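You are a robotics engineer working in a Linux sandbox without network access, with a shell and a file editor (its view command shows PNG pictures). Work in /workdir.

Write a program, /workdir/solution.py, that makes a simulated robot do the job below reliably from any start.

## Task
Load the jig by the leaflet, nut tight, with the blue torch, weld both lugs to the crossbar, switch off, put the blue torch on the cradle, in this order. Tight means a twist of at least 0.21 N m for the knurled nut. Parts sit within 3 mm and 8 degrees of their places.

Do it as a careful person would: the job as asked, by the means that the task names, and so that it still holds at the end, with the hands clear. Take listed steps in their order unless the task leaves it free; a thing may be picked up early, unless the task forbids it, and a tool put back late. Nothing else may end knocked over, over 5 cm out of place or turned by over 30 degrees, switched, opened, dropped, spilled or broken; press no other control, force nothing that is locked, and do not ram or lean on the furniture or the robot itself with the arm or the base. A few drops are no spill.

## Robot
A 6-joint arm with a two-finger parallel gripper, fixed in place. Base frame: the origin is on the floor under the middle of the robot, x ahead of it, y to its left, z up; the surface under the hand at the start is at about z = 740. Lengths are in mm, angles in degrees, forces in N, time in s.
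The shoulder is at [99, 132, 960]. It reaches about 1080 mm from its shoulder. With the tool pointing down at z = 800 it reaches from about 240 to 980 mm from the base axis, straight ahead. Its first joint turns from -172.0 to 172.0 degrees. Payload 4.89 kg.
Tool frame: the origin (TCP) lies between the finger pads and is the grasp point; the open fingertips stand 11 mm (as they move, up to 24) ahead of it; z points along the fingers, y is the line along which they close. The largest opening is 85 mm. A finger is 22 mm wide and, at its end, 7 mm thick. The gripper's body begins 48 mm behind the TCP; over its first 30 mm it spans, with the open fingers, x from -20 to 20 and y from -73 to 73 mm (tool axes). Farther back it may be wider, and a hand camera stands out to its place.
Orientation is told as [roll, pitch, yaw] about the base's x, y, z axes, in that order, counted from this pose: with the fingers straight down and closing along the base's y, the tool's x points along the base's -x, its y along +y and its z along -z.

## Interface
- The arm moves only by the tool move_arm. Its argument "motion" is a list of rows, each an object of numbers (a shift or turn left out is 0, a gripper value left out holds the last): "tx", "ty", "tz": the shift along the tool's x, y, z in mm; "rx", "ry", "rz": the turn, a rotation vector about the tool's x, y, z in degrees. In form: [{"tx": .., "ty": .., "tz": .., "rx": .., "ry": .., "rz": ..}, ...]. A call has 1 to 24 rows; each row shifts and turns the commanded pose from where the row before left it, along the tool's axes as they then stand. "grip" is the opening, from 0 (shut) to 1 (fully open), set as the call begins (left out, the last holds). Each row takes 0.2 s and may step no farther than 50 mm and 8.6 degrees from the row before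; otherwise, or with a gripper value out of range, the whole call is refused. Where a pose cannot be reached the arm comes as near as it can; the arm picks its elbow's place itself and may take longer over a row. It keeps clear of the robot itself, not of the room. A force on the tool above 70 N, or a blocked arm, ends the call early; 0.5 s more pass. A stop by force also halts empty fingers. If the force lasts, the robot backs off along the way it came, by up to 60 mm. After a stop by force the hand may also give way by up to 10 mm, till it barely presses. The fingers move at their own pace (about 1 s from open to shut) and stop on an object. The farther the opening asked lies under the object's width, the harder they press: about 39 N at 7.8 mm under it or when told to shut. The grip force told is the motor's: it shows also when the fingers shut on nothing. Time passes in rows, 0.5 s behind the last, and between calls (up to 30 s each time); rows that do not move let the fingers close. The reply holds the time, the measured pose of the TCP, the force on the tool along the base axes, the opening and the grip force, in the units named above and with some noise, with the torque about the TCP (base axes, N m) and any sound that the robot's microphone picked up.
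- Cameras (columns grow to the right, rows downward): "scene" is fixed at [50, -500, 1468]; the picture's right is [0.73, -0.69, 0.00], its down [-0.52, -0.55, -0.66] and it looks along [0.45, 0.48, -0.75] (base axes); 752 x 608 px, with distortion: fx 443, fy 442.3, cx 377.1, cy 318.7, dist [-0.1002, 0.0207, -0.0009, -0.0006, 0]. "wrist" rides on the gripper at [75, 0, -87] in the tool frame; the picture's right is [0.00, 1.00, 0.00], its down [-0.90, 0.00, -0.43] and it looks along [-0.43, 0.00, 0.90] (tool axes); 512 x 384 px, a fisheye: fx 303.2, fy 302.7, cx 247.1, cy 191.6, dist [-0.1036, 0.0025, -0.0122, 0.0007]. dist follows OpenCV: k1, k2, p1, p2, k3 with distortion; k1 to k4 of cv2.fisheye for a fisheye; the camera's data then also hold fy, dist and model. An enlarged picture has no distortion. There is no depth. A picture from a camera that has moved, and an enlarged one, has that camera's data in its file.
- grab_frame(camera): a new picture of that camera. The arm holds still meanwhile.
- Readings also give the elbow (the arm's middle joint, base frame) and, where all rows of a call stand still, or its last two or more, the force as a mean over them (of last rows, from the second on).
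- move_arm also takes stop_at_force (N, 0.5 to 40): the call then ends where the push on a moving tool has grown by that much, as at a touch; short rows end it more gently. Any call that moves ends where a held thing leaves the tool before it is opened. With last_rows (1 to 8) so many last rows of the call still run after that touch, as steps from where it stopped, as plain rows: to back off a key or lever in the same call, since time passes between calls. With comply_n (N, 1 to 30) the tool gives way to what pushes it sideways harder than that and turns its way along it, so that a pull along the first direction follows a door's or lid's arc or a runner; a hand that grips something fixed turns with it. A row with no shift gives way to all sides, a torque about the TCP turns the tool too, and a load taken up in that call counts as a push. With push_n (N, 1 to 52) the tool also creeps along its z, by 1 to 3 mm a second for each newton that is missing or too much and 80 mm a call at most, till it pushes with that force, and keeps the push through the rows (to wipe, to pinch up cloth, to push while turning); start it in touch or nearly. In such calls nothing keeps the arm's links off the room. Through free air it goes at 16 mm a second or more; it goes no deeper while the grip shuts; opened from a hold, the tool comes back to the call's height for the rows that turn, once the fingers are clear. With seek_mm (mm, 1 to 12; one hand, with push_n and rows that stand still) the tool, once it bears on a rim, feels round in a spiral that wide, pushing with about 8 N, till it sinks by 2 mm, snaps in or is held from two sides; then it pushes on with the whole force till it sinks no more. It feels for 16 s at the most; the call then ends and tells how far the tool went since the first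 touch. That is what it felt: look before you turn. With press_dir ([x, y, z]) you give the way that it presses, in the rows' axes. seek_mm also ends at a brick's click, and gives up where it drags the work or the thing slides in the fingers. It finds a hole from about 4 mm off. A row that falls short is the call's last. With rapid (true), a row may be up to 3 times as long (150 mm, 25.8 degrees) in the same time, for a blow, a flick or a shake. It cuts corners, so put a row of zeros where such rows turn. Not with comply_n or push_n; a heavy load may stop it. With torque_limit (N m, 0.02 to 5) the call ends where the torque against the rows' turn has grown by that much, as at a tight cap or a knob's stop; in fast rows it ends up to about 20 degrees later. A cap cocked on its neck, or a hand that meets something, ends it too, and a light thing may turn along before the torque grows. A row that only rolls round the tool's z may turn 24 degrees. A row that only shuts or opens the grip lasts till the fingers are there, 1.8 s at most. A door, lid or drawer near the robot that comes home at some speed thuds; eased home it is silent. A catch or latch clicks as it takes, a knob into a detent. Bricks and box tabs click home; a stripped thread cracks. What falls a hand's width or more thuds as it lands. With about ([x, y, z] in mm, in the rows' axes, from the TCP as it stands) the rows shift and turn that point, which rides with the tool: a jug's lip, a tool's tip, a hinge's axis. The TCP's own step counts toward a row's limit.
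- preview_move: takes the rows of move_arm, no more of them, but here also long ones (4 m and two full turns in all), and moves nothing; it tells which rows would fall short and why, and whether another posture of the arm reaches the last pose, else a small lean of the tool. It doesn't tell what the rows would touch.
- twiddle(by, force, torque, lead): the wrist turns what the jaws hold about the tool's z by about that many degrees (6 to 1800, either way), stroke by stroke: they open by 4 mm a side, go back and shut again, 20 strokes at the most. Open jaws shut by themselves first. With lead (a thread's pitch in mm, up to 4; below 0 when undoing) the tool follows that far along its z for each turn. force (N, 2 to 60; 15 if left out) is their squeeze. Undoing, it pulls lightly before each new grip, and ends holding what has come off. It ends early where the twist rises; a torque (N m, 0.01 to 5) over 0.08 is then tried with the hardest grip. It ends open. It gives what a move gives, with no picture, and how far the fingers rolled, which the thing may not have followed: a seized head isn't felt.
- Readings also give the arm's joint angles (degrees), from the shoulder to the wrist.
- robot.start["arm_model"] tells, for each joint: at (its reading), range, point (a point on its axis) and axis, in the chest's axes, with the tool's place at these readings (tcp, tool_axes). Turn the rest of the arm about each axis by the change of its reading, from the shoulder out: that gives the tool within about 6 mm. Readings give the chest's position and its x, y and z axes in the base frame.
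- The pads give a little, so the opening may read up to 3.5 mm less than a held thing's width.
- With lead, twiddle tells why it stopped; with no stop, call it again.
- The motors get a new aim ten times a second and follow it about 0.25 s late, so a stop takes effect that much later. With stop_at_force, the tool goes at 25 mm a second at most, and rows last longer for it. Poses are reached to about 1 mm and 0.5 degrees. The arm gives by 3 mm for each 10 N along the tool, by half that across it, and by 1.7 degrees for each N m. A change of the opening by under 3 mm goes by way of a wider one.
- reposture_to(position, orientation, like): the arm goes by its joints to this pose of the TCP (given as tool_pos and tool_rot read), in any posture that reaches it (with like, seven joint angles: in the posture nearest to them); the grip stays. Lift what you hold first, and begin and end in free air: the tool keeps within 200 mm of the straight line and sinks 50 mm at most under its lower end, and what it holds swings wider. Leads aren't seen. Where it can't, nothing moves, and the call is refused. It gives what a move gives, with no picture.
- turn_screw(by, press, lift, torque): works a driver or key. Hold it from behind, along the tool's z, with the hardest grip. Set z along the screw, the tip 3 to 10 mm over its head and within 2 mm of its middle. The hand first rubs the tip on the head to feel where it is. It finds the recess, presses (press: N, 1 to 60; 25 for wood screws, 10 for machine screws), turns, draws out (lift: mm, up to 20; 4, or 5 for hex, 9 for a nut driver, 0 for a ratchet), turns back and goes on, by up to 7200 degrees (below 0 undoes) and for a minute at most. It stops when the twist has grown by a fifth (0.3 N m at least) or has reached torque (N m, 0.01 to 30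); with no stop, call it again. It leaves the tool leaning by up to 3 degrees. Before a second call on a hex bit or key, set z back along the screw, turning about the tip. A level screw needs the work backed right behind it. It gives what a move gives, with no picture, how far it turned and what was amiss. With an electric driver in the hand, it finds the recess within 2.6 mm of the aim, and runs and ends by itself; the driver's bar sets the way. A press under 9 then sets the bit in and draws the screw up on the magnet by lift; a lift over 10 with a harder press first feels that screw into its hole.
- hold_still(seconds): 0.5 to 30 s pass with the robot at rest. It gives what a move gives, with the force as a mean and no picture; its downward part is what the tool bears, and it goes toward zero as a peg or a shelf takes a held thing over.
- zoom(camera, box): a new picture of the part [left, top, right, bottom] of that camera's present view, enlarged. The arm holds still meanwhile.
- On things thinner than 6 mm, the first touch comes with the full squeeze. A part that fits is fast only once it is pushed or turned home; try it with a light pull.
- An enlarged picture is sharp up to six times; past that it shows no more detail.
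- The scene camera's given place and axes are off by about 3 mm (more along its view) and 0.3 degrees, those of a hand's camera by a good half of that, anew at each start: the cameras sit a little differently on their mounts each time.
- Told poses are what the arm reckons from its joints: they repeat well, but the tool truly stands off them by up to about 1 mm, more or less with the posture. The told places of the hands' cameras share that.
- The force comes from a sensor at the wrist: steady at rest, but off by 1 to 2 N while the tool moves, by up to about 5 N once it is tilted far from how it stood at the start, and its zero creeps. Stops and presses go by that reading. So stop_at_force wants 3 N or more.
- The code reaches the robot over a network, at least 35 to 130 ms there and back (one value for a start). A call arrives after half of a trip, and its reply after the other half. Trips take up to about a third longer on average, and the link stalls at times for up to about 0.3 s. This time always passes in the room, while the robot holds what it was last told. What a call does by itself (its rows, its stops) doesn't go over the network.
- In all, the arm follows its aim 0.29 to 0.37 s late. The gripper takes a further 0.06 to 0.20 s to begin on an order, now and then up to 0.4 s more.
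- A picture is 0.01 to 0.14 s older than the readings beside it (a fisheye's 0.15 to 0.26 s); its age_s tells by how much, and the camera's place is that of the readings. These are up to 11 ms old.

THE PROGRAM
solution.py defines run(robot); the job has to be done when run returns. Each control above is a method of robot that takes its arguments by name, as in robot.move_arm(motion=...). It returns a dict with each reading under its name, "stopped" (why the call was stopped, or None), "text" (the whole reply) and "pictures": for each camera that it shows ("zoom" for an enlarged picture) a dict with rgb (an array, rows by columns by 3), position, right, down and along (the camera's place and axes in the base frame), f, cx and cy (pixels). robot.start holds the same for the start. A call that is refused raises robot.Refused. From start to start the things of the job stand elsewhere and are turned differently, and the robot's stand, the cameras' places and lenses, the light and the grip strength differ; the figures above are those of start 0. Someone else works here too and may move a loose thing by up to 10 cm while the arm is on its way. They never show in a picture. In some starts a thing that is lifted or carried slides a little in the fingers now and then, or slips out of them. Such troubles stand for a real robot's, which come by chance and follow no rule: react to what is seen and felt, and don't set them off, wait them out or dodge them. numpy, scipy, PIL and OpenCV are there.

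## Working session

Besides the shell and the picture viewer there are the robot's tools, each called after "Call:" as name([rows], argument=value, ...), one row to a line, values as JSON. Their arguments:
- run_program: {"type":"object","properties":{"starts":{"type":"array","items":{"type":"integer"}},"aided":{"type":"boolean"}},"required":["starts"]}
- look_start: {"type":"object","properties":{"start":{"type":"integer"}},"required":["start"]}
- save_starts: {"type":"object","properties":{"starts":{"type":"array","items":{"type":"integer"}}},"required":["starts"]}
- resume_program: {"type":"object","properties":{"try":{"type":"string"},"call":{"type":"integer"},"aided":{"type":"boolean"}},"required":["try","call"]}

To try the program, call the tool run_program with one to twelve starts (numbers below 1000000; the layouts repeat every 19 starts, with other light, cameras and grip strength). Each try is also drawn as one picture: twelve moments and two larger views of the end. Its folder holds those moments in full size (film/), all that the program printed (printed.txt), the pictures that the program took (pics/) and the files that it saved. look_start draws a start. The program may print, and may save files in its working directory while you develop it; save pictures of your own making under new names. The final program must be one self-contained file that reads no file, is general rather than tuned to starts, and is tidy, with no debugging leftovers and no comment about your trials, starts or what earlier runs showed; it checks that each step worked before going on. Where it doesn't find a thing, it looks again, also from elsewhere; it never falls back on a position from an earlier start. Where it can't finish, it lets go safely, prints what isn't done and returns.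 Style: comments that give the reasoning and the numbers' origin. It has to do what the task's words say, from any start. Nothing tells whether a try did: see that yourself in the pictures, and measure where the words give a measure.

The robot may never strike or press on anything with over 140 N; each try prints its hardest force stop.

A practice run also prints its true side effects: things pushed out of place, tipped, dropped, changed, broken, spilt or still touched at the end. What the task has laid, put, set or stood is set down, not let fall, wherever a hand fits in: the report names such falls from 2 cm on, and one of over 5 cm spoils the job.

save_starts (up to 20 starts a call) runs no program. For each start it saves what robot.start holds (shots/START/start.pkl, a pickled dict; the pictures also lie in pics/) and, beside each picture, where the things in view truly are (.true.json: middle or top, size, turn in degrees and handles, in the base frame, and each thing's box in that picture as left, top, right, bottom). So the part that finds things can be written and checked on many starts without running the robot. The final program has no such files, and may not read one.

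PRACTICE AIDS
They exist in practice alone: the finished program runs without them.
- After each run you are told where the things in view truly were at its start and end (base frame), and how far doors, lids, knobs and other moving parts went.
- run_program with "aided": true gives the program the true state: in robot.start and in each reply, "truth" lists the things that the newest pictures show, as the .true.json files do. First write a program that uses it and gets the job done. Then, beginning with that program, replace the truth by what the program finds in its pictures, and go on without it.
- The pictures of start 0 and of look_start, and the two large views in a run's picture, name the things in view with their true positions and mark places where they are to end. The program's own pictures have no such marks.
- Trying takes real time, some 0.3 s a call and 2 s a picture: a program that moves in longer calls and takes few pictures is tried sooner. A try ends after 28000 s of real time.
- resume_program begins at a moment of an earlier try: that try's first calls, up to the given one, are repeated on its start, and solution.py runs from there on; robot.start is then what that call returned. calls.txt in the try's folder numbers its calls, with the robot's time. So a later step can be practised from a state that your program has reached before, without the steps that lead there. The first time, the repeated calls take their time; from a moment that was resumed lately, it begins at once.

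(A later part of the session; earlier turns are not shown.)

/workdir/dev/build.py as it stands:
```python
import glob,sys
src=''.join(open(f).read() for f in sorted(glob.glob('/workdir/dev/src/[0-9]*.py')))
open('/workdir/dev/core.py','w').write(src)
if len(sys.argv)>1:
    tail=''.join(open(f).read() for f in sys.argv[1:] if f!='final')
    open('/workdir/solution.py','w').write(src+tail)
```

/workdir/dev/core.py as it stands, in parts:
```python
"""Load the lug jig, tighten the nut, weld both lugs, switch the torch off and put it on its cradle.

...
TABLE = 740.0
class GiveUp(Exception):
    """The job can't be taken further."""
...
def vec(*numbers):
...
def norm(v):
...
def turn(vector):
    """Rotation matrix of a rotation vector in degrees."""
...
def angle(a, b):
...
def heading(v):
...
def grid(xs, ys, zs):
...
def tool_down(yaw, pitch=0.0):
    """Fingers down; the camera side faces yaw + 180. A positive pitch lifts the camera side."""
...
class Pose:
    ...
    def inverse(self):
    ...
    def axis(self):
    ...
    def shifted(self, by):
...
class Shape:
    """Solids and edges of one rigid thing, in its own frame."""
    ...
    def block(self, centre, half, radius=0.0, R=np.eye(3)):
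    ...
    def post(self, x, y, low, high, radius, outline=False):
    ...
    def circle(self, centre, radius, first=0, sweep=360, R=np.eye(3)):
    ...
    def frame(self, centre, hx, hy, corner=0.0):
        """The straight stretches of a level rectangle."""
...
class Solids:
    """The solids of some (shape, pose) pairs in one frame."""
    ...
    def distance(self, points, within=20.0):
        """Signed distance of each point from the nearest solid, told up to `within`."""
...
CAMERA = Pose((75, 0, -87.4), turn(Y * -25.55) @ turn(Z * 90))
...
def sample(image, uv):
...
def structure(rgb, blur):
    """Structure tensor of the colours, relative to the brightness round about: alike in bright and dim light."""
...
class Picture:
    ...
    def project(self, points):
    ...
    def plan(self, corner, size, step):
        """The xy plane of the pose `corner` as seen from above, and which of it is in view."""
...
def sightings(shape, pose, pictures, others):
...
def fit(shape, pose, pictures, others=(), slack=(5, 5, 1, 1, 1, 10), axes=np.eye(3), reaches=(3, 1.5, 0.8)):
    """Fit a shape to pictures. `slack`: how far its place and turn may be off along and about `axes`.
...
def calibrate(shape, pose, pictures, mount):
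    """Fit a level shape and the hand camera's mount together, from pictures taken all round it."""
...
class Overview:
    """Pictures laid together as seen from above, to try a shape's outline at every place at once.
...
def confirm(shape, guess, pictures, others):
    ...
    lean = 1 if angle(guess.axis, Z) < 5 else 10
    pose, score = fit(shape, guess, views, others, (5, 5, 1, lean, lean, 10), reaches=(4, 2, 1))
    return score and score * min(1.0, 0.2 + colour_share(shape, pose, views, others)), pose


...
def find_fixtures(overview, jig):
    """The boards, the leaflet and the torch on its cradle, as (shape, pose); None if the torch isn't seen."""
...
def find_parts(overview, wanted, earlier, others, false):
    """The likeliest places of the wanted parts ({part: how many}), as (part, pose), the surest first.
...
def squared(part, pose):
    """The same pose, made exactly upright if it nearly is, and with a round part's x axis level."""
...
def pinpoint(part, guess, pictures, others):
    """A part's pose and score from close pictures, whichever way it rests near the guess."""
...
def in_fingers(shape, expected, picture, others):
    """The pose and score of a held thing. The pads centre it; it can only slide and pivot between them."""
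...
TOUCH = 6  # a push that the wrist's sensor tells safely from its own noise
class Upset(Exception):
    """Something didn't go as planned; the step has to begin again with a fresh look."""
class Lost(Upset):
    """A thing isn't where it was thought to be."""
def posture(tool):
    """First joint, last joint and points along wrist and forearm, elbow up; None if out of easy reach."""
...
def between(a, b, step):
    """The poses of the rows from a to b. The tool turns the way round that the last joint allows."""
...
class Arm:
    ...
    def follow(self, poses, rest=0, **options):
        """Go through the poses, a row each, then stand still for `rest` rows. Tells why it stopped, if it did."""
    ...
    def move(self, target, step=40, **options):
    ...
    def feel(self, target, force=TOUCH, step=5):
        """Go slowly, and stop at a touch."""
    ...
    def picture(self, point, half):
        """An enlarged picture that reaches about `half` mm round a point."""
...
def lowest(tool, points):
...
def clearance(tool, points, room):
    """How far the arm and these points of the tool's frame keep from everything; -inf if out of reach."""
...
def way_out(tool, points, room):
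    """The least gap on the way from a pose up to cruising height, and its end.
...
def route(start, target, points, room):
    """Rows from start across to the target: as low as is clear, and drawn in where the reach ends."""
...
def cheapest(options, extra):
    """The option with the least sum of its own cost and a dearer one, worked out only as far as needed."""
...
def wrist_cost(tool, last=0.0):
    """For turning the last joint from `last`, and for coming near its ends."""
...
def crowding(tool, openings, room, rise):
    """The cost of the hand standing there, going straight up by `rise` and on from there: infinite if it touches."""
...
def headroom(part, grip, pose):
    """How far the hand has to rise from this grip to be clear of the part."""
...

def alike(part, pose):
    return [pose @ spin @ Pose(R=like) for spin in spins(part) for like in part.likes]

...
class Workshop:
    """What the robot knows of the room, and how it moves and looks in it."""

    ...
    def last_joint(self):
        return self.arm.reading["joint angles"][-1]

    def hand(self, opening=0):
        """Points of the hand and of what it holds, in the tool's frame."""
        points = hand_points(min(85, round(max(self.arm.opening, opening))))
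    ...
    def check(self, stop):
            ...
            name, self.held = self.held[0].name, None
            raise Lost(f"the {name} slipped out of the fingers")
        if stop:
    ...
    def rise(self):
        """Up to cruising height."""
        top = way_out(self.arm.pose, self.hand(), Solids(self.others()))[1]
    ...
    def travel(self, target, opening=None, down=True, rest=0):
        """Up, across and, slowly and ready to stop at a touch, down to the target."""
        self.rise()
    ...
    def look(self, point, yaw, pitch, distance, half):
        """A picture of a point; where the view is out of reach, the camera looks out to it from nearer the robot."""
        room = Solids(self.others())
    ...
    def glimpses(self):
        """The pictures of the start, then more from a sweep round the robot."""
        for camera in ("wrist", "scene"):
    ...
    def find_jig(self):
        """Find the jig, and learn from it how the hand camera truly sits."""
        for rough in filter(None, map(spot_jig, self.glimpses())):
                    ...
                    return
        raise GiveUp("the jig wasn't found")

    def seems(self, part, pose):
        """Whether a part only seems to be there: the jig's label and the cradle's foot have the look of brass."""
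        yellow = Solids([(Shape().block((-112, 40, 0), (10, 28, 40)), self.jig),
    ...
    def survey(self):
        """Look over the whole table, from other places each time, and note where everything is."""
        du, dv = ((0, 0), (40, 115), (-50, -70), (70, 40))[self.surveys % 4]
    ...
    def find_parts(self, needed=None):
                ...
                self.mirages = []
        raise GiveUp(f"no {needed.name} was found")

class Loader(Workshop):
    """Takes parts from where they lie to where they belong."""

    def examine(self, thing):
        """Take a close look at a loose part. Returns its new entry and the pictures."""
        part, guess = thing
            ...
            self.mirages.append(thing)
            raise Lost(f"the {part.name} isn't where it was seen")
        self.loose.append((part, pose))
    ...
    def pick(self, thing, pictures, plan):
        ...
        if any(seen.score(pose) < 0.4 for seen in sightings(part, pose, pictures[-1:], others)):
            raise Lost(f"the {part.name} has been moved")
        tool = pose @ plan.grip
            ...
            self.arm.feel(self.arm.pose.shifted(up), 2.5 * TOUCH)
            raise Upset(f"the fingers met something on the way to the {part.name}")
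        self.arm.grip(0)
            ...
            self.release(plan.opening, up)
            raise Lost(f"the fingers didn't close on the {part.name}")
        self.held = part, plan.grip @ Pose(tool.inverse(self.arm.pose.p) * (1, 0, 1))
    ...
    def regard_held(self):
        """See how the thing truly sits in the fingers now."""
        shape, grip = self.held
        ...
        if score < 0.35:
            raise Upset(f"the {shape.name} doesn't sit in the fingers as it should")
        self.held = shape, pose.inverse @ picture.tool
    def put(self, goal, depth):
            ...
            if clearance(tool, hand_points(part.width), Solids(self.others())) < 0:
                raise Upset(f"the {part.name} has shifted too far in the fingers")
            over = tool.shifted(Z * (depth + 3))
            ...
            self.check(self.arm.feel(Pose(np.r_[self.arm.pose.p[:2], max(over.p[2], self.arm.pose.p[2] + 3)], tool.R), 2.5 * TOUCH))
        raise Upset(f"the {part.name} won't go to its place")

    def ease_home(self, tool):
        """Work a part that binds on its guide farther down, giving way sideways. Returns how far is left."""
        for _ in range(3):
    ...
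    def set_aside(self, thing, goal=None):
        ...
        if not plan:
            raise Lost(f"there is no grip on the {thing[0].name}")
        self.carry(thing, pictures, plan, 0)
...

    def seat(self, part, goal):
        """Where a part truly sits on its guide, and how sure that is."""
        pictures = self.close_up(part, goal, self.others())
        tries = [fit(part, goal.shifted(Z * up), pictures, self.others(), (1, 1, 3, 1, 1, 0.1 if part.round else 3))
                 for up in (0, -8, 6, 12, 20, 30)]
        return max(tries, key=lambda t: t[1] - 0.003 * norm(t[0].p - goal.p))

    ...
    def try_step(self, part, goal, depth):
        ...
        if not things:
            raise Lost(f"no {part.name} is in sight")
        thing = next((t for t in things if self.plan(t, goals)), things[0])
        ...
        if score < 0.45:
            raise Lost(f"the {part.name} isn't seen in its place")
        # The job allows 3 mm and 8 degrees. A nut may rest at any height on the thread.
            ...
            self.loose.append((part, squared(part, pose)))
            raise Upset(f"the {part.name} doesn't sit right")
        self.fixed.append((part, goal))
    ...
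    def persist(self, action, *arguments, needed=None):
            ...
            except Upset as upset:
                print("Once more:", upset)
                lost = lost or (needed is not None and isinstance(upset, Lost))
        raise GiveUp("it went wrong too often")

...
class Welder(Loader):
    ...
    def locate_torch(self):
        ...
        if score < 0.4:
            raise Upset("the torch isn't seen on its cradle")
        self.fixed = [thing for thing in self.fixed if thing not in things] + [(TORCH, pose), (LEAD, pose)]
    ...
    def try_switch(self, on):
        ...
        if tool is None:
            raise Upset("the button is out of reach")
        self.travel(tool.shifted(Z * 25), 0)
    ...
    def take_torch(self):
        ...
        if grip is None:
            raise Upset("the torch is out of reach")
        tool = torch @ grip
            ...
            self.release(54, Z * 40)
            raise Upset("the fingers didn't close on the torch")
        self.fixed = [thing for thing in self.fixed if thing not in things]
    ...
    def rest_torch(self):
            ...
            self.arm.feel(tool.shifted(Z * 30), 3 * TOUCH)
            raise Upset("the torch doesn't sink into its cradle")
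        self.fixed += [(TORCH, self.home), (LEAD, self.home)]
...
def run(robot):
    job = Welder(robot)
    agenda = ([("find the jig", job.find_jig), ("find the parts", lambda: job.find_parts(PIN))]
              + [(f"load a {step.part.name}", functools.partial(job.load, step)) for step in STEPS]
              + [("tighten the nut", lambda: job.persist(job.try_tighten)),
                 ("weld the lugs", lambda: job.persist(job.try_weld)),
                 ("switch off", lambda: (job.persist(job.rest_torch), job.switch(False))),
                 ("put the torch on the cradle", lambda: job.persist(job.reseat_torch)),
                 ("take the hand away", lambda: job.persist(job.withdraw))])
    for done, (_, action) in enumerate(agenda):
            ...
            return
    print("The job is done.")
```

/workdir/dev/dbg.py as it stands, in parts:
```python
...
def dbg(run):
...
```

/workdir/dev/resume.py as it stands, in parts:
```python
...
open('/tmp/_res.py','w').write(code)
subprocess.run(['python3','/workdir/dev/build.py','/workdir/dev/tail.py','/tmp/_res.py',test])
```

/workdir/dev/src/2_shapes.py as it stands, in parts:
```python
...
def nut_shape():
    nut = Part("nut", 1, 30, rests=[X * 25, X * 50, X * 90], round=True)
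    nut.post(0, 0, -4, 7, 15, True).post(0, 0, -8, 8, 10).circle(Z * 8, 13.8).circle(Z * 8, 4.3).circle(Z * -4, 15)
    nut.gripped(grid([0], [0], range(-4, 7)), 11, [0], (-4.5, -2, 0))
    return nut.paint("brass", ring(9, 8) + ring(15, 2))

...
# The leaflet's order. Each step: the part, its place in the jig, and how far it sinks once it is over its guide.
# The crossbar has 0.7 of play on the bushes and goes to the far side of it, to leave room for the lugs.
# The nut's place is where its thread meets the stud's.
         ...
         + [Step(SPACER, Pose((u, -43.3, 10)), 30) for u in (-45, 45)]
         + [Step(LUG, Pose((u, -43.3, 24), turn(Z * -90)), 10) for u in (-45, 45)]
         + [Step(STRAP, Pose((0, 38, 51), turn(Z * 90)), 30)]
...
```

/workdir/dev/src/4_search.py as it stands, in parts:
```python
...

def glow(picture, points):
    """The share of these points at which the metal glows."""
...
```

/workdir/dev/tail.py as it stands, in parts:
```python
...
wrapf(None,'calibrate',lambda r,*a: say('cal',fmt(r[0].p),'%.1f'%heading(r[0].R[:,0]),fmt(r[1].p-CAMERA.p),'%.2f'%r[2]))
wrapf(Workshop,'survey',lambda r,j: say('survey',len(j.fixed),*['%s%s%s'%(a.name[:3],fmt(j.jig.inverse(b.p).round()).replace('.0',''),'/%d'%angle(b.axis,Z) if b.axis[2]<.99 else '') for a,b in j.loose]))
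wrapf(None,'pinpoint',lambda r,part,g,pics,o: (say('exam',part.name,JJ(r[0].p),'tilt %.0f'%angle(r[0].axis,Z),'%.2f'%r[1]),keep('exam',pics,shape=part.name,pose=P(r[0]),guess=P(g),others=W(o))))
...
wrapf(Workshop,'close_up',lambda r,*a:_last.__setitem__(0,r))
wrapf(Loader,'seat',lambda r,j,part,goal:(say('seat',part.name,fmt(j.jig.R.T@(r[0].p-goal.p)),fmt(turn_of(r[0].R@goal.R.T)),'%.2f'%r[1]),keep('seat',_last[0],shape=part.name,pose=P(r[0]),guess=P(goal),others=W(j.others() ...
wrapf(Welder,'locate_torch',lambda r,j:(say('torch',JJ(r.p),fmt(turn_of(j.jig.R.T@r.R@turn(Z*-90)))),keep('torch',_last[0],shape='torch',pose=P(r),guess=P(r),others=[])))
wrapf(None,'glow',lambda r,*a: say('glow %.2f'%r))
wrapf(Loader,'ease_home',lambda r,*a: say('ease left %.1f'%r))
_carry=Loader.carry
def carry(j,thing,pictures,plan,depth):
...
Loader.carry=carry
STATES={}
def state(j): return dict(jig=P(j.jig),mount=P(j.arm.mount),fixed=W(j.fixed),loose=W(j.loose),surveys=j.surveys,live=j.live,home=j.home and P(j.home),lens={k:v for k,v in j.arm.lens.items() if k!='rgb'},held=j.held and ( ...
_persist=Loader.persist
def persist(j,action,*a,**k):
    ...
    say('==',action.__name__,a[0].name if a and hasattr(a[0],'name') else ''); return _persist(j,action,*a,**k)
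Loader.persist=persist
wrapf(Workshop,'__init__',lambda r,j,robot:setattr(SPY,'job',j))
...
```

```bash
cd /workdir && for s in 38 53; do grep -A22 "== try_tighten" runs/011_start$s/log.txt | grep -E "twid|seat|stop_at" | cut -c1-330; done; grep -h "twid" runs/01[01]*/log.txt | sed 's/.*op[0-9.]* g[0-9]* //' | cut -c1-90 | sed 's/[0-9.]\+/N/g' | sort | uniq -c; grep -h "seat nut" runs/01[01]*/log.txt | cut -d']' -f2- | paste - - 
```

```text
  #347 t614 move 10 {'stop_at_force': 6} J[0.2 37.4 91.5] rot[-0.1 -0.1 14.8] F[0.7 -0.9 0.0] T[0.12, 0.11, 0.02] op45.9 g0  
  #348 t679 twid 0 {'by': 1800, 'force': 15, 'torque': 0.3, 'lead': 1.25} J[-0.4 38.0 88.5] rot[ 0.6  0.1 -143.9] F[0.1 -0.6 -0.4] T[0.08, 0.0, 0.01] op44.8 g0  ['fingers rolled: 1060.0']
  #349 t742 twid 0 {'by': 1800, 'force': 15, 'torque': 0.3, 'lead': 1.25} J[-0.1 37.8 86.1] rot[-0.2  -0.5 -143.6] F[0.2 -1.4 0.2] T[0.17, 0.02, 0.0] op44.4 g0  ['fingers rolled: 900.0']
  #350 t777 twid 0 {'by': 1800, 'force': 15, 'torque': 0.3, 'lead': 1.25} J[-0.3 37.7 86.3] rot[0.0 0.5 34.1] F[0.2 -1.1 0.2] T[0.16, 0.02, 0.0] op44.4 g0 the twist at the wrist rose to the torque asked for ['fingers rolled: 227.0']
  #352 t780 move 5 {'stop_at_force': 15.0} J[-0.5 37.9 111.3] rot[0.0 0.5 34.1] F[0.3 -0.8 -0.1] T[0.09, 0.04, -0.01] op46.2 g0  
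[356 t784] seat nut [-0.1 0.3 0.8] [0.0 -0.2 0.0] 0.77
  #362 t793 move 4 {'stop_at_force': 6} J[211.1 -283.0 138.5] rot[0.4 0.0 -0.3] F[0.5 -1.0 0.6] T[0.14, 0.08, 0.01] op0.0 g20  
  #297 t528 move 11 {'stop_at_force': 6} J[0.3 37.7 90.8] rot[0.2 0.0 0.4] F[-0.4 -1.0 0.9] T[0.16, -0.06, 0.0] op45.8 g0  
  #298 t596 twid 0 {'by': 1800, 'force': 15, 'torque': 0.3, 'lead': 1.25} J[-0.1 38.0 87.7] rot[-0.2  0.1 -159.4] F[0.2 -1.0 0.7] T[0.13, 0.03, 0.02] op45.1 g0  ['fingers rolled: 1060.0']
  #299 t660 twid 0 {'by': 1800, 'force': 15, 'torque': 0.3, 'lead': 1.25} J[0.1 38.0 85.4] rot[-0.1  -0.1 -159.3] F[-0.2 -0.5 0.2] T[0.06, -0.03, 0.0] op44.8 g0  ['fingers rolled: 900.0']
  #300 t696 twid 0 {'by': 1800, 'force': 15, 'torque': 0.3, 'lead': 1.25} J[0.1 37.7 85.2] rot[0.3  0.1 -42.4] F[-0.4 -0.6 0.3] T[0.06, -0.05, 0.0] op45.1 g0 the twist at the wrist rose to the torque asked for ['fingers rolled: 205.0']
  #302 t698 move 5 {'stop_at_force': 15.0} J[0.0 37.6 110.0] rot[0.4  0.1 -42.4] F[-0.4 -0.8 0.9] T[0.11, -0.06, 0.02] op45.1 g0  
[306 t702] seat nut [0.4 0.2 -0.0] [-0.5 0.1 -0.0] 0.87
  #312 t710 move 4 {'stop_at_force': 6} J[209.2 -284.8 135.1] rot[0.1 -0.1 -29.6] F[-0.1 -0.9 0.6] T[0.13, -0.01, 0.02] op0.0 g16  
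     22  ['fingers rolled: N']
     11 the twist at the wrist rose to the torque asked for ['fingers rolled: N']
 seat nut [0.2 0.1 -0.6] [0.1 0.5 0.0] 0.91	 seat nut [0.0 0.1 -0.5] [-0.2 0.0 0.0] 0.83
 seat nut [0.3 -0.1 -0.4] [-0.0 1.0 0.0] 0.93	 seat nut [-0.1 0.2 0.8] [0.0 0.2 0.0] 0.86
 seat nut [-0.0 0.0 0.0] [-0.5 -0.1 -0.0] 0.87	 seat nut [-0.1 0.3 0.8] [0.0 -0.2 0.0] 0.77
 seat nut [0.2 0.2 0.0] [0.5 0.3 0.0] 0.90	 seat nut [-0.0 0.2 0.2] [-0.5 0.0 0.0] 0.85
 seat nut [-0.1 -0.0 -0.1] [0.4 0.4 0.0] 0.91	 seat nut [0.1 -0.0 0.2] [-0.2 -0.1 -0.0] 0.89
 seat nut [-0.1 0.0 0.7] [-0.3 0.6 -0.0] 0.90	 seat nut [-0.2 0.1 -0.0] [-0.2 0.0 -0.0] 0.84
 seat nut [0.2 -0.2 -0.1] [0.6 0.6 0.0] 0.91	 seat nut [-0.1 0.1 0.7] [-0.5 -0.0 -0.0] 0.87
 seat nut [-0.0 0.3 0.1] [-0.1 0.7 0.0] 0.93	 seat nut [0.4 0.2 -0.0] [-0.5 0.1 -0.0] 0.87
 seat nut [0.3 0.0 -0.4] [0.5 0.8 0.0] 0.90	 seat nut [0.0 0.2 0.2] [-0.2 -0.3 -0.0] 0.91
 seat nut [0.2 -0.0 -0.8] [0.5 0.7 0.0] 0.88	 seat nut [0.2 -0.1 0.1] [0.0 -0.0 -0.0] 0.82
 seat nut [0.4 0.3 -0.3] [0.6 0.3 0.0] 0.94	 seat nut [0.1 0.0 0.4] [-0.1 0.2 0.0] 0.85
```

```bash
cd /workdir && python3 - <<'E'
f='dev/src/4_search.py'; s=open(f).read()
old=s[s.index('def glow('):]
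new='''def ripples(picture, seam):
    """How sharply the picture changes along each 5.5 mm of a seam: a bead is a row of shiny drops."""
    strip = picture.plan(seam @ Pose((-22, -4, 0)), (88, 18), 0.5)[0]
    along = np.sqrt(structure(strip, 1.0)[..., 0])
    return np.percentile(along.reshape(18, 8, 11), 85, axis=(0, 2))
'''
open(f,'w').write(s.replace(old,new))
E
python3 dev/build.py; cat > /tmp/v12.py <<'E'
import sys,json; sys.path.insert(0,'/workdir/dev')
from dbg import *
st=pickle.load(open('/workdir/runs/011_start38/dbg.pkl','rb'))['states'][356]; jig=Pose(*st['jig']); mount=Pose(*st['mount'])
def load(fn):
    d=json.load(open(fn[:-4]+'.json')); d['rgb']=np.array(Image.open(fn).convert('RGB')); p=Picture(d)
    p.camera=p.camera@Pose(CAMERA.R.T@(mount.p-CAMERA.p),CAMERA.R.T@mount.R); return p
Z_=zooms('012_start38'); ims=[]
for z,m in ((6,45),(8,45),(9,-45),(11,-45),(13,45),(14,-45)):
    p=load(Z_[z-1]); seam=jig@Pose((m,-20,28)); print(z,ripples(p,seam).round(3))
    ims.append(Image.fromarray(p.plan(seam@Pose((-22,-4,0)),(88,18),.5)[0][::-1]).resize((440,90)))
montage(ims,2)
E
OMP_NUM_THREADS=1 python3 /tmp/v12.py
```

```text
6 [0.018 0.042 0.033 0.021 0.037 0.026 0.041 0.012]
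8 [0.067 0.106 0.076 0.048 0.075 0.091 0.09  0.034]
9 [0.02  0.043 0.039 0.025 0.04  0.026 0.038 0.01 ]
11 [0.121 0.105 0.114 0.085 0.101 0.105 0.11  0.059]
13 [0.075 0.089 0.089 0.069 0.123 0.111 0.118 0.04 ]
14 [0.091 0.106 0.111 0.085 0.136 0.134 0.132 0.101]
```

View /tmp/a.png

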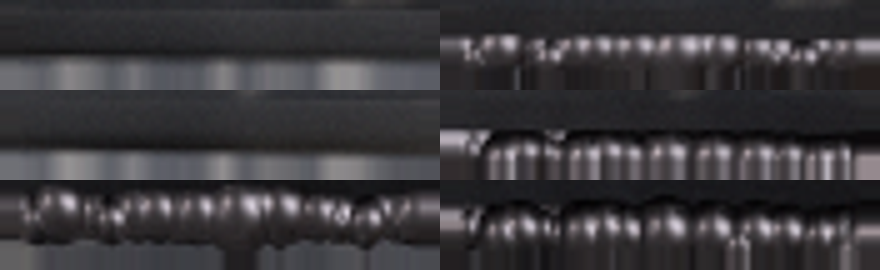

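```bash
cd /workdir && python3 - <<'E'
f='dev/src/4_search.py'; s=open(f).read()
old=s[s.index('def ripples('):]
new='''def bead_cover(before, after, seam):
    """For each eighth of a seam, the share of a strip along its corner that has taken on another look."""
    points = seam(grid(np.arange(-21.75, 22, 0.5), np.arange(-3.5, 3.6, 0.5), [0]))
    old, new = (np.log(sample(p.rgb, p.project(points).reshape(88, -1, 2)).mean(2) + 15) for p in (before, after))
    near = np.ones((3, 3))  # the two pictures may be half a millimetre apart
    changed = (new > cv2.dilate(old, near) + 0.25) | (new < cv2.erode(old, near) - 0.25)
    return changed.reshape(8, -1).mean(1)
'''
open(f,'w').write(s.replace(old,new))
E
python3 dev/build.py; cat > /tmp/v13.py <<'E'
exec(open('/tmp/v12.py').read().split("for z,m in")[0])
for a,b,m in ((6,8,45),(9,11,-45),(6,7,45),(8,13,45)):
    print(bead_cover(load(Z_[a-1]),load(Z_[b-1]),jig@Pose((m,-20,28))).round(2))
E
OMP_NUM_THREADS=1 python3 /tmp/v13.py
```

```text
[0.36 0.37 0.37 0.41 0.51 0.35 0.38 0.45]
[0.41 0.38 0.36 0.39 0.45 0.61 0.73 0.68]
[0.08 0.49 0.42 0.52 0.6  0.59 0.61 0.52]
[0.35 0.38 0.35 0.35 0.45 0.4  0.4  0.39]
```

```bash
cd /workdir && cat > dev/src/7_job.py <<'E'


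# ---------------------------------------------------------------- the job

FIRM = 15  # a push at which a move that should be free is broken off, if it may rub a little
SEATED = 2.5  # how near to its place a part has to come; the job allows 3


class Workshop:
    """What the robot knows of the room, and how it moves and looks in it."""

    def __init__(self, robot):
        self.robot, self.arm = robot, Arm(robot)
        self.jig = None
        self.fixed = []  # (shape, pose) of the jig, the furniture and the parts loaded so far
        self.loose = []  # (part, pose) of those still lying about
        self.mirages = []  # where a survey saw a part that a close look didn't bear out
        self.held = None  # (shape, the tool in its frame)
        self.surveys = 0

    def others(self, *without):
        return [thing for thing in self.fixed + self.loose if thing not in without]

    def last_joint(self):
        return self.arm.reading["joint angles"][-1]

    def hand(self, opening=0):
        """Points of the hand and of what it holds, in the tool's frame."""
        points = hand_points(min(85, round(max(self.arm.opening, opening))))
        if self.held:
            shape, grip = self.held
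            points = np.vstack([points, grip.inverse(shape.body)])
        return points

    def check(self, stop=None):
        """After a move: is the load still in the fingers, and did the move get to its end?"""
        if self.held and self.arm.opening < 5:
            name, self.held = self.held[0].name, None
            raise Lost(f"the {name} slipped out of the fingers")
        if stop:
            raise Upset(stop)

    def rise(self):
        """Up to cruising height."""
        top = way_out(self.arm.pose, self.hand(), Solids(self.others()))[1]
        if norm(top.p - self.arm.pose.p) > 2:
            self.check(self.arm.feel(top, FIRM, 10))

    def travel(self, target, opening=None, down=True, rest=0):
        """Up, across and, slowly and ready to stop at a touch, down to the target."""
        self.rise()
        room, points = Solids(self.others()), self.hand(opening or 0)
        top = way_out(target, points, room)[1]
        grip = {} if opening is None else {"grip": opening / 85}
        self.check(self.arm.follow(route(self.arm.pose, top, points, room), rest, **grip))
        if down and top is not target:
            self.check(self.arm.follow(between(top, target, 10), rest, stop_at_force=TOUCH))

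    def look(self, point, yaw, pitch, distance, half):
        """A picture of a point; where the view is out of reach, the camera looks out to it from nearer the robot."""
        room = Solids(self.others())
        for less in range(0, 45, 5):
            tool = viewpoint(point, yaw, pitch - less, distance)
            if clearance(tool, hand_points(85), room) > 12 and wrist_cost(tool) < math.inf:
                self.travel(tool, 85, rest=2)
                return self.arm.picture(point, half)
        return None

    def close_up(self, shape, pose, others):
        """Two near pictures of a thing, from different sides."""
        points = pose(shape.points)
        half = max(50, shape.radius + 15)
        views = stereo_views(points[::len(points) // 40 + 1], max(240, 2.2 * half), Solids(others), self.last_joint())
        pictures = []
        for tool in sorted(views, key=lambda tool: norm(tool.p - self.arm.pose.p)):
            self.travel(tool, 85, rest=2)
            pictures.append(self.arm.picture((points.min(0) + points.max(0)) / 2, half))
        return pictures

    def glimpses(self):
        """The pictures of the start, then more from a sweep round the robot."""
        for camera in ("wrist", "scene"):
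            yield Picture(self.robot.start["pictures"][camera])
        begin = heading(self.arm.pose.p)
        for step in (0, 35, -35, 70, -70, 105, -105):
            azimuth = begin - math.copysign(1, begin) * step
            tool = Pose(turn(Z * azimuth) @ vec(560, 0, TABLE + 340), tool_down(azimuth))
            if posture(tool):
                self.travel(tool, rest=2)
                yield Picture(self.robot.grab_frame(camera="wrist")["pictures"]["wrist"])

    def find_jig(self):
        """Find the jig, and learn from it how the hand camera truly sits."""
        for rough in filter(None, map(spot_jig, self.glimpses())):
            for skew in (0, 15):
                self.fixed, facing = [(JIG, rough)], heading(rough.R[:, 0]) + skew
                views = ((-90, 10), (0, 10), (90, 10), (0, -20))
                pictures = [self.look(rough.p, facing + yaw, pitch, 300, 140) for yaw, pitch in views]
                pictures = [picture for picture in pictures if picture]
                jig, mount, score = calibrate(JIG, rough, pictures, CAMERA)
                if score > 0.8 and len(pictures) >= 3:
                    self.jig, self.arm.mount, self.fixed = jig, mount, [(JIG, jig)]
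                    return True
        raise GiveUp("the jig wasn't found")

    def seems(self, part, pose):
        """Whether a part only seems to be there: the jig's label and the cradle's foot have the look of brass."""
        yellow = Solids([(Shape().block((-112, 40, 0), (10, 28, 40)), self.jig),
                         (Shape().block((0, 0, -90), (75, 36, 40)), dict(self.fixed)[CRADLE])])
        return ((part in (NUT, SPACER) and yellow.distance(pose.p)[0] < 0)
                or any(part is seen and norm(pose.p - place.p) < 10 for seen, place in self.mirages))

    def wanted(self):
        counts = {part: part.count - sum(shape is part for shape, _ in self.fixed) for part in PARTS}
        return {part: count for part, count in counts.items() if count > 0}

    def survey(self):
        """Look over the whole table, from other places each time, and note where everything is."""
        du, dv = ((0, 0), (40, 115), (-50, -70), (70, 40))[self.surveys % 4]
        self.surveys += 1
        # The pictures are 340 wide on the table and overlap by a third.
        lanes = [self.jig((u + du, v * side + dv, -16))
                 for u, side in ((-50, 1), (170, -1)) for v in range(-460, 461, 230)]
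        if norm(lanes[-1] - self.arm.pose.p) < norm(lanes[0] - self.arm.pose.p):
            lanes.reverse()
        pictures = [self.look(point, heading(self.jig.R[:, 0]), 10, 430, 170) for point in lanes]
        overview = Overview([picture for picture in pictures if picture], self.jig((75, 0, 0)), (305, 700), self.jig.R)
        if CRADLE not in dict(self.fixed):
            self.fixed = find_fixtures(overview, self.jig) or self.fixed
        if CRADLE in dict(self.fixed):
            found = find_parts(overview, self.wanted(), self.loose, self.fixed, self.seems)
            self.loose = [(part, squared(part, pose)) for part, pose in found]

    def take_stock(self, needed):
        """Survey till all is found; after two surveys it is enough to have found the part needed next."""
        for attempt in range(5):
            self.survey()
            kinds = [part for part, _ in self.loose]
            if len(kinds) == sum(self.wanted().values()) or (attempt and needed in kinds):
                return True
            if attempt == 2:
                self.mirages = []
        raise GiveUp(f"no {needed.name} was found")

    def free_spots(self, part, room):
        """Points of the table's top that have room for a part and the fingers, the nearest to the jig first."""
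        spots = self.jig(grid(range(-60, 101, 40), range(-480, 481, 30), [-16]))
        spots = spots[room.distance(spots + 16 * Z, 200) > part.radius + 35]
        return sorted(spots, key=lambda spot: norm(spot - self.jig.p))

    def release(self, opening, up):
        self.held = None
        self.arm.grip(opening)
        self.check(self.arm.feel(self.arm.pose.shifted(up * Z), FIRM))

    def regard_held(self):
        """See how the thing truly sits in the fingers now."""
        shape, grip = self.held
        expected = self.arm.pose @ grip.inverse
        picture = self.arm.picture(expected(shape.points).mean(0), shape.radius + 20)
        pose, score = in_fingers(shape, expected, picture, self.others())
        if score < 0.35:
            raise Upset(f"the {shape.name} doesn't sit in the fingers as it should")
        self.held = shape, pose.inverse @ picture.tool


class Loader(Workshop):
    """Takes parts from where they lie to where they belong."""

    def examine(self, thing):
        """Take a close look at a loose part. Returns its new entry and the pictures."""
        part, guess = thing
        pictures = self.close_up(part, guess, self.others(thing))
        pose, score = pinpoint(part, guess, pictures, self.others(thing))
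        self.loose.remove(thing)
        if score < 0.45:
            self.mirages.append(thing)
            raise Lost(f"the {part.name} isn't where it was seen")
        self.loose.append((part, pose))
        return self.loose[-1], pictures

    def plan(self, thing, goals, *without):
        return plan_carry(*thing, goals, Solids(self.others(thing, *without)), self.last_joint())

    def plan_aside(self, thing, goal=None):
        """A plan to set a part down on a free spot of the table; with a goal, so that it can go there next."""
        part, pose = thing
        room = Solids(self.others(thing))
        # A round part that is upside down takes two quarter turns, with a rest on its side in between.
        rest = turn(X * 99.5 if part is PIN else X * 90) if part.round and pose.axis[2] < 0.2 else np.eye(3)
        for spot in self.free_spots(part, room)[:24:6]:
            plans = []
            for yaw in [0] if part.round and rest[2, 2] > 0.9 else range(0, 360, 45):
                there = resting(part, spot, turn(Z * yaw) @ rest)
                onward = goal and plan_carry(part, there, alike(part, goal), room, 0)
                plan = (onward or not goal) and self.plan(thing, alike(part, there))
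                if plan:
                    plans.append((plan.cost + (onward.cost if onward else 0), plan))
            if plans:
                return min(plans, key=lambda option: option[0])[1]
        return None

    def pick(self, thing, pictures, plan):
        part, others = thing[0], self.others(thing)
        up = headroom(part, plan.grip, plan.start)
        self.travel((plan.start @ plan.grip).shifted(up * Z), plan.opening, rest=2)
        # A last look from just above: the part may have been moved while the arm was on its way.
        pictures = pictures + [self.arm.picture(plan.start.p, part.radius + 20)]
        slack = (2, 2, 0.5, 0.5, 0.5, 0.1 if part.round else 2)
        pose = fit(part, plan.start, pictures, others, slack, reaches=(1.5, 0.8))[0]
        self.loose.remove(thing)
        if any(seen.score(pose) < 0.4 for seen in sightings(part, pose, pictures[-1:], others)):
            raise Lost(f"the {part.name} has been moved")
        tool = pose @ plan.grip
        self.loose.append((part, squared(part, pose)))
        self.check(self.arm.move(tool.shifted(up * Z)))
        if self.arm.feel(tool, step=4) and norm(self.arm.pose.p - tool.p) > 2.5:
            self.arm.feel(self.arm.pose.shifted(up * Z), FIRM)
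            raise Upset(f"the fingers met something on the way to the {part.name}")
        self.arm.grip(0)
        self.loose.pop()
        if not -4 < self.arm.opening - part.width < 2:
            self.release(plan.opening, up)
            raise Lost(f"the fingers didn't close on the {part.name}")
        self.held = part, plan.grip @ Pose(tool.inverse(self.arm.pose.p) * (1, 0, 1))
        self.check(self.arm.feel(tool.shifted(up * Z), FIRM, 4))

    def put(self, goal, depth):
        """Lower the held part over its guide till it sits, and let go. Where it misses, try round about."""
        part = self.held[0]
        # A lug passes the crossbar's top edge 2.5 mm off, and comes in sideways just over its peg.
        aside = self.jig.R @ vec(0, -2.5, 0) if part is LUG and depth else vec(0, 0, 0)
        # The first shifted try is away from the crossbar.
        misses = np.array(ring(0.9, 0, 4) + ring(1.7, 0, 6)) @ (self.jig.R @ turn(Z * -90)).T
        for miss in [vec(0, 0, 0)] * 2 + list(misses):
            if not miss.any():
                self.travel((goal @ self.held[1]).shifted(Z * (depth + 5) + aside), down=False, rest=2)
                self.regard_held()
            tool = (goal @ self.held[1]).shifted(miss)
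            if clearance(tool, hand_points(part.width), Solids(self.others())) < 0:
                raise Upset(f"the {part.name} has shifted too far in the fingers")
            over = tool.shifted(Z * (depth + 3))
            if not (self.arm.feel(over.shifted(aside), step=8) or self.arm.move(over)):
                self.arm.feel(tool.shifted(-3 * Z), 8, max(2, (depth + 7) / 23))
            self.check()
            if SEATED < self.arm.pose.p[2] - tool.p[2] < depth - 6:
                self.ease_home(tool)
            here = self.arm.pose.p
            if here[2] - tool.p[2] < SEATED:
                return self.release(part.width + 8, headroom(part, self.held[1], goal))
            self.check(self.arm.feel(Pose(np.r_[here[:2], max(over.p[2], here[2] + 3)], tool.R), FIRM))
        raise Upset(f"the {part.name} won't go to its place")

    def ease_home(self, tool):
        """Work a part that binds on its guide farther down, giving way sideways."""
        for _ in range(3):
            here = self.arm.pose
            self.arm.move(here.shifted(Z * (tool.p[2] - 2 - here.p[2])), 1.5, stop_at_force=16, comply_n=2.5)
            self.check()
            if self.arm.pose.p[2] - tool.p[2] < SEATED or here.p[2] - self.arm.pose.p[2] < 1:
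                return

    def set_down(self):
        """Set the held part on a free spot of the table just as it hangs, to take it anew from there."""
        (part, grip), room = self.held, Solids(self.others())
        poses = [resting(part, spot, (self.arm.pose @ grip.inverse).R) for spot in self.free_spots(part, room)[:30]]
        pose = max(poses, key=lambda pose: clearance((pose @ grip).shifted(Z * 10), self.hand(), room) // 3)
        self.travel((pose @ grip).shifted(Z * 25))
        self.arm.feel((pose @ grip).shifted(-6 * Z), step=2)
        self.check()
        self.loose.append((part, squared(part, pose)))
        self.release(part.width + 8, headroom(part, grip, pose))

    def set_aside(self, thing, goal=None):
        thing, pictures = self.examine(thing)
        plan = self.plan_aside(thing, goal)
        if not plan:
            raise Lost(f"there is no grip on the {thing[0].name}")
        self.pick(thing, pictures, plan)
        self.put(plan.goal, 0)
        self.loose.append((thing[0], squared(thing[0], plan.goal)))

    def make_room(self, thing, goal):
        """Move what keeps a part from its place: the part itself to a handier spot, or else its neighbour."""
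        part, pose = thing
        if not self.plan_aside(thing, goal):
            for other in self.loose:
                near = min(norm(other[1].p - place.p) for place in (pose, goal)) < other[0].radius + 120
                if other is not thing and near and self.plan(thing, alike(part, goal) + alike(part, pose), other):
                    return self.set_aside(other)
        return self.set_aside(thing, goal)

    def seat(self, part, goal):
        """Where a part truly sits on its guide, and how sure that is."""
        pictures = self.close_up(part, goal, self.others())
        slack = (1, 1, 3, 1, 1, 0.1 if part.round else 3)
        tries = [fit(part, goal.shifted(Z * up), pictures, self.others(), slack) for up in (0, -8, 6, 12, 20, 30)]
        return max(tries, key=lambda t: t[1] - 0.003 * norm(t[0].p - goal.p))

    def try_step(self, part, place, depth):
        """One go at a step of the leaflet. It tells whether the part is loaded: a go may only make room."""
        goal = self.jig @ place
        goals = alike(part, goal)
        # Of two alike, the one nearer the jig goes first: it is the likelier to be in the way.
        things = sorted((t for t in self.loose if t[0] is part), key=lambda t: norm(t[1].p - self.jig.p))
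        if not things:
            raise Lost(f"no {part.name} is in sight")
        thing = next((t for t in things if self.plan(t, goals)), things[0])
        for other in self.loose:
            if other is not thing and Solids([other]).distance(goal(part.body)).min() < 4:
                return self.set_aside(other)
        thing, pictures = self.examine(thing)
        plan = self.plan(thing, goals)
        if not plan:
            return self.make_room(thing, goal)
        self.pick(thing, pictures, plan)
        self.put(plan.goal, depth)
        pose, score = self.seat(part, goal)
        if score < 0.45:
            raise Lost(f"the {part.name} isn't seen in its place")
        # The job allows 3 mm and 8 degrees. A nut may rest at any height on the thread.
        if norm(pose.p - goal.p) > (9 if part is NUT else 2.8) or angle(pose.axis, goal.axis) > 5:
            self.loose.append((part, squared(part, pose)))
            raise Upset(f"the {part.name} doesn't sit right")
        self.fixed.append((part, goal))
        return True

    def try_tighten(self):
        """Run the nut down. It is tight when the twist has risen and it is seen to lie on the strap."""
        nut, tight = dict(self.fixed)[NUT], self.jig((0, 38, 64))
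        # The fingertips end 3.5 above the strap.
        grips = [Pose(nut.p + Z * (fingertip(NUT.width) - 4.5), tool_down(yaw)) for yaw in range(0, 360, 15)]
        tool = min(grips, key=wrist_cost)
        self.travel(tool.shifted(Z * 20), NUT.width + 16)
        self.check(self.arm.move(tool.shifted(Z * 20)) or self.arm.feel(tool, step=2))
        for _ in range(6):
            # 0.3 N m leaves a margin over the 0.21 asked for. The stud is an M8: 1.25 mm a turn.
            self.arm.reading = self.robot.twiddle(by=1800, force=15, torque=0.3, lead=1.25)
            if self.arm.reading["stopped"] or tool.p[2] - self.arm.pose.p[2] > nut.p[2] - tight[2] + 2:
                break
        firm = "torque" in (self.arm.reading["stopped"] or "")
        self.release(NUT.width + 16, 25)
        self.fixed[-1] = NUT, Pose(tight)
        pose, score = self.seat(NUT, Pose(tight), self.fixed[-1])
        self.fixed[-1] = NUT, Pose(np.r_[tight[:2], np.clip(pose.p[2], tight[2], nut.p[2])]) if score > 0.45 else nut
        return firm and score > 0.45 and pose.p[2] - tight[2] < SEATED


class Welder(Loader):
    """Works the torch. Its button clicks on and off; one hand can press it only while the cradle bears the torch."""

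    def __init__(self, robot):
        super().__init__(robot)
        self.live = False
        self.home = None  # the torch's pose on the cradle
        self.taken = None  # the grip in which it left the cradle
        self.regrips = 0
        self.unwelded = {}  # for each seam, a picture from before

    def torch_things(self):
        return [thing for thing in self.fixed if thing[0] in (TORCH, LEAD)]

    def note_torch(self, pose):
        self.fixed = [thing for thing in self.fixed if thing not in self.torch_things()]
        if pose:
            self.fixed += [(TORCH, pose), (LEAD, pose)]

    def locate_torch(self):
        guess, others = dict(self.fixed).get(TORCH, self.home), self.others(*self.torch_things())
        pictures = self.close_up(TORCH, guess, others)
        tries = [fit(TORCH, guess @ Pose(X * along), pictures, others, (4, 4, 3, 3, 2, 4)) for along in (0, 8, -8)]
        pose, score = max(tries, key=lambda t: t[1])
        if score < 0.4:
            raise Upset("the torch isn't seen on its cradle")
        self.note_torch(pose)
        self.home = self.home or pose
        return pose

    def press_button(self):
        """Press the button with the shut fingers; it has switched if it clicked."""
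        torch = self.locate_torch()
        room, options = Solids(self.others()), []
        for yaw, pitch in itertools.product(range(0, 360, 30), (0, -10, -20)):
            R = tool_down(heading(torch.R[:, 0]) + yaw, pitch)
            # Leaning fingers press with an edge.
            tool = Pose(torch(BUTTON) - R @ vec(7 if pitch else 0, 0, fingertip(0)), R)
            options.append((wrist_cost(tool, self.last_joint()) + abs(pitch) / 10, tool))
        tool = cheapest(options, lambda tool: crowding(tool.shifted(Z * 10), [0], room, 25))[1]
        if tool is None:
            raise Upset("the button is out of reach")
        self.travel(tool.shifted(Z * 25), 0)
        self.check(self.arm.feel(tool.shifted(Z * 8)))
        self.arm.feel(tool.shifted(-9 * Z), 10, 1)  # the button goes in by 4, and the arm gives by 3
        clicked = "click" in self.arm.reading["text"]
        self.live ^= clicked
        self.check(self.arm.move(tool.shifted(Z * 25), 10))
        if not clicked:
            raise Upset("the button didn't click")

    def take_torch(self):
        """Grip the handle from above, at its balance; leaning back, if the reach allows, shows the camera more."""
        torch = self.locate_torch()
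        room = Solids(self.others(*self.torch_things()))
        options = [((20 - pitch) / 10, Pose((10, 0, 10), tool_down(180, pitch))) for pitch in range(20, -31, -5)]
        grip = cheapest(options, lambda grip: crowding(torch @ grip, (30, 54), room, 40))[1]
        if grip is None:
            raise Upset("the torch is out of reach")
        tool = torch @ grip
        self.travel(tool.shifted(Z * 40), 54)
        self.check(self.arm.move(tool.shifted(Z * 40)) or self.arm.feel(tool))
        self.arm.grip(0)
        if not 26 < self.arm.opening < 33:
            self.release(54, 40)
            raise Upset("the fingers didn't close on the torch")
        self.note_torch(None)
        self.taken = grip @ Pose(tool.inverse(self.arm.pose.p) * (1, 0, 1))
        self.held = TORCH, self.taken
        self.check(self.arm.feel(tool.shifted(Z * 30), FIRM + 3))  # it weighs 3 N

    def rest_torch(self):
        """Lower the torch into its cradle till that bears it, and let go."""
        self.travel((self.home @ self.held[1]).shifted(Z * 30), down=False, rest=2)
        self.regard_held()
        tool = self.home @ self.held[1]
        self.check(self.arm.feel(tool.shifted(Z * 22)) or self.arm.move(tool.shifted(Z * 22)))
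        self.arm.feel(tool.shifted(-5 * Z), 8, 1.5)
        self.check()
        if self.arm.pose.p[2] - tool.p[2] > 4:
            self.arm.feel(tool.shifted(Z * 30), FIRM + 3)
            raise Upset("the torch doesn't sink into its cradle")
        self.note_torch(self.home)
        self.release(54, 40)

    def view_seam(self, seam):
        """A picture down into a seam's corner, past the side of the held torch."""
        self.travel(viewpoint(seam((0, -50, 0)), heading(seam.R[:, 0]) - 90, 20, 290, -17), rest=2)
        return self.arm.picture(seam.p, 34)

    def run_bead(self, seam, first, last):
        """Lead the wire along the corner. The welder's label asks for 3 to 8 mm/s: a millimetre a row makes 5."""
        level = seam.R @ turn(Z * 90)  # a level torch points its nozzle into the corner at 50 degrees

        def tool(u, back=0):
            return Pose(seam((u, -0.9, 0.4)) - level @ (WIRE_TIP + back * NOZZLE), level) @ self.held[1]

        self.travel(tool(first + 2.5, 25), rest=2)
        self.regard_held()
        # From one picture the wire of a torch that has slid is less sure than that of one fresh from the cradle.
        if norm(self.held[1].inverse.p - self.taken.inverse.p) > 3 and self.regrips < 2:
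            self.regrips += 1
            self.rest_torch()
            raise Upset("the torch slid in the fingers")
        self.check(self.arm.move(tool(first + 2.5, 10), 10, rest=1))
        run = [tool(u) for u in np.arange(first, last - 0.1, -1.02)]
        self.check(self.arm.follow([tool(first + 1.5, 3)] + run + [tool(last - 1, 8), tool(last - 1, 25)]))

    def try_weld(self, middle):
        """Weld a lug's 44 mm seam, or the stretch of it that shows no bead yet."""
        seam = self.jig @ Pose((middle, -20, 28))
        if not self.held:
            if not self.live:
                self.press_button()
            self.take_torch()
        picture = self.view_seam(seam)
        # A bead changes over a third of the strip; without one, next to nothing changes.
        bare = np.flatnonzero(bead_cover(self.unwelded.setdefault(middle, picture), picture, seam) < 0.12)
        if len(bare):
            self.run_bead(seam, 5.5 * bare[-1] - 16, 5.5 * bare[0] - 22.5)
            bare = np.flatnonzero(bead_cover(self.unwelded[middle], self.view_seam(seam), seam) < 0.12)
        if len(bare) == 8:
            self.live = False
            self.rest_torch()
            raise Upset("the torch struck no arc")
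        return not len(bare)

    def try_switch_off(self):
        if self.held:
            self.rest_torch()
        if self.live:
            self.press_button()
        return True

    def try_put_away(self):
        """Take the torch, now off, and put it squarely on its cradle for good."""
        if not self.held:
            self.take_torch()
        self.rest_torch()
        return norm(self.locate_torch().p - self.home.p) < 8

    def withdraw(self):
        if self.held:
            # Nothing better has worked: lower the thing till it bears on something, and let go.
            self.arm.feel(self.arm.pose.shifted(Z * (TABLE - 5 - lowest(self.arm.pose, self.hand()))))
            self.release(self.arm.opening + 10, 50)
        if self.jig:
            self.travel(Pose(self.jig((0, -100, 260)), tool_down(heading(self.jig.p))), 85)
        return True

    def persist(self, action, *arguments):
        """Try an action till it tells that it worked, with a new survey whenever a part has gone astray."""
        astray = False
        for _ in range(10):
            try:
                if self.held and self.held[0] is not TORCH and action != self.withdraw:
                    self.set_down()
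                if astray and action == self.try_step:
                    self.take_stock(arguments[0])
                astray = False
                if action(*arguments):
                    return
            except (Upset, self.robot.Refused) as upset:
                print("Once more:", upset)
                astray = astray or isinstance(upset, Lost)
        raise GiveUp("it went wrong too often")


def run(robot):
    job = Welder(robot)
    agenda = ([("find the jig", job.find_jig), ("find the parts", job.take_stock, PIN)]
              + [(f"load a {step.part.name}", job.try_step, *step) for step in STEPS]
              + [("tighten the nut", job.try_tighten),
                 ("weld the first lug", job.try_weld, 45), ("weld the second lug", job.try_weld, -45),
                 ("switch off", job.try_switch_off), ("put the torch on the cradle", job.try_put_away)])
    while agenda:
        try:
            job.persist(*agenda[0][1:])
        except GiveUp as reason:
            print(f"Stopped: {reason}. Not done: {', '.join(item[0] for item in agenda)}.")
            break
        del agenda[0]
    # However it went, the torch is left off and the hand empty and out of the way.
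    for name, action in (("leave the torch off", job.try_switch_off), ("take the hand away", job.withdraw)):
        try:
            job.persist(action)
        except GiveUp:
            print(f"Not done: {name}.")
    if not agenda:
        print("The job is done.")
E
python3 - <<'E'
f='/workdir/dev/src/7_job.py'; s=open(f).read()
s=s.replace('''    def seat(self, part, goal):
        """Where a part truly sits on its guide, and how sure that is."""
        pictures = self.close_up(part, goal, self.others())
        slack = (1, 1, 3, 1, 1, 0.1 if part.round else 3)
        tries = [fit(part, goal.shifted(Z * up), pictures, self.others(), slack) for up in (0, -8, 6, 12, 20, 30)]
''','''    def seat(self, part, goal, *without):
        """Where a part truly sits on its guide, and how sure that is."""
        others, slack = self.others(*without), (1, 1, 3, 1, 1, 0.1 if part.round else 3)
        pictures = self.close_up(part, goal, others)
        tries = [fit(part, goal.shifted(Z * up), pictures, others, slack) for up in (0, -8, 6, 12, 20, 30)]
''')
s=s.replace('''        self.fixed[-1] = NUT, Pose(tight)
        pose, score''','''        pose, score''')
open(f,'w').write(s)
f='/workdir/dev/src/6_plan.py'; s=open(f).read()
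s=s.replace('''def alike(part, pose):''','''def resting(part, spot, R):
    """The pose of a part, turned by R, that rests on a spot."""
    return Pose(spot - Z * (part.body @ R[2]).min(), R)


def alike(part, pose):''')
open(f,'w').write(s)
f='/workdir/dev/src/2_shapes.py'; s=open(f).read()
s=s.replace("Step(LUG, Pose((u, -43.3, 24)","Step(LUG, Pose((u, -43.6, 24)")
s=s.replace("# The crossbar has 0.7 of play on the bushes and goes to the far side of it, to leave room for the lugs.","# The crossbar and the lugs have play on their guides; each is aimed 0.3 away from the other.")
s=s.replace('''rests=[X * 25, X * 50, X * 90], round=True)
    nut.post(0, 0, -4, 7, 15, True).post(0, 0, -8, 8, 10).circle(Z * 8, 13.8).circle(Z * 8, 4.3).circle(Z * -4, 15)
''','''rests=[X * 25, X * 50, X * 90, X * 180], round=True)
    nut.post(0, 0, -4, 7, 15, True).post(0, 0, -8, 8, 10).circle(Z * 8, 13.8).circle(Z * 8, 4.3).circle(Z * -4, 15)
    nut.circle(Z * -8, 10).circle(Z * -8, 4.3)
''').replace('ring(9, 8) + ring(15, 2))','ring(9, 8) + ring(15, 2) + ring(7, -8))')
open(f,'w').write(s)
f='/workdir/dev/tail.py'; s=open(f).read()
s=s.replace("wrapf(None,'glow',lambda r,*a: say('glow %.2f'%r))","wrapf(None,'bead_cover',lambda r,a,b,seam: a is b or (say('bead',r.round(2)),keep('bead',[a,b],shape='lug',pose=P(seam),others=[])))")
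s=s.replace("wrapf(Loader,'ease_home',lambda r,*a: say('ease left %.1f'%r))","wrapf(Loader,'ease_home',lambda r,j,t: say('ease left %.1f'%(j.arm.pose.p[2]-t.p[2])))")
s=s.replace("lambda r,j,part,goal:(say('seat'","lambda r,j,part,goal,*w:(say('seat'").replace("guess=P(goal),others=W(j.others())","guess=P(goal),others=W(j.others(*w))")
s=s[:s.index('_carry=Loader.carry')]+'''_pick=Loader.pick
def pick(j,thing,pictures,plan):
    say('plan',thing[0].name,'c%.1f lean %d>%d op%d'%(plan.cost,angle((plan.start@plan.grip).axis,-Z),angle((plan.goal@plan.grip).axis,-Z),plan.opening),fmt(plan.grip.p),'to',JJ(plan.goal.p)); return _pick(j,thing,pictures,plan)
Loader.pick=pick
'''+s[s.index('STATES={}'):]
s=s.replace(",welded=j.welded","").replace("_persist=Loader.persist","_persist=Welder.persist").replace("Loader.persist=persist","Welder.persist=persist")
s=s.replace("wrapf(Workshop,'survey',lambda r,j: say('survey',","_ov=[None]\nwrapf(Overview,'__init__',lambda r,o,p,c,h,*a: np.size(h)>1 and _ov.__setitem__(0,p))\nwrapf(Workshop,'survey',lambda r,j: keep('survey',_ov[0],shape='jig',pose=P(j.jig),others=W(j.fixed),loose=W(j.loose)) or say('survey',")
open(f,'w').write(s)
E
python3 dev/build.py dev/tail.py && python3 -m pyflakes dev/core.py; awk 'length>120{print FILENAME": "FNR": "length}' dev/src/*.py; python3 -c "import solution"
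```

```text
dev/src/6_plan.py: 21: 122
python3.13: No module named pyflakes
```

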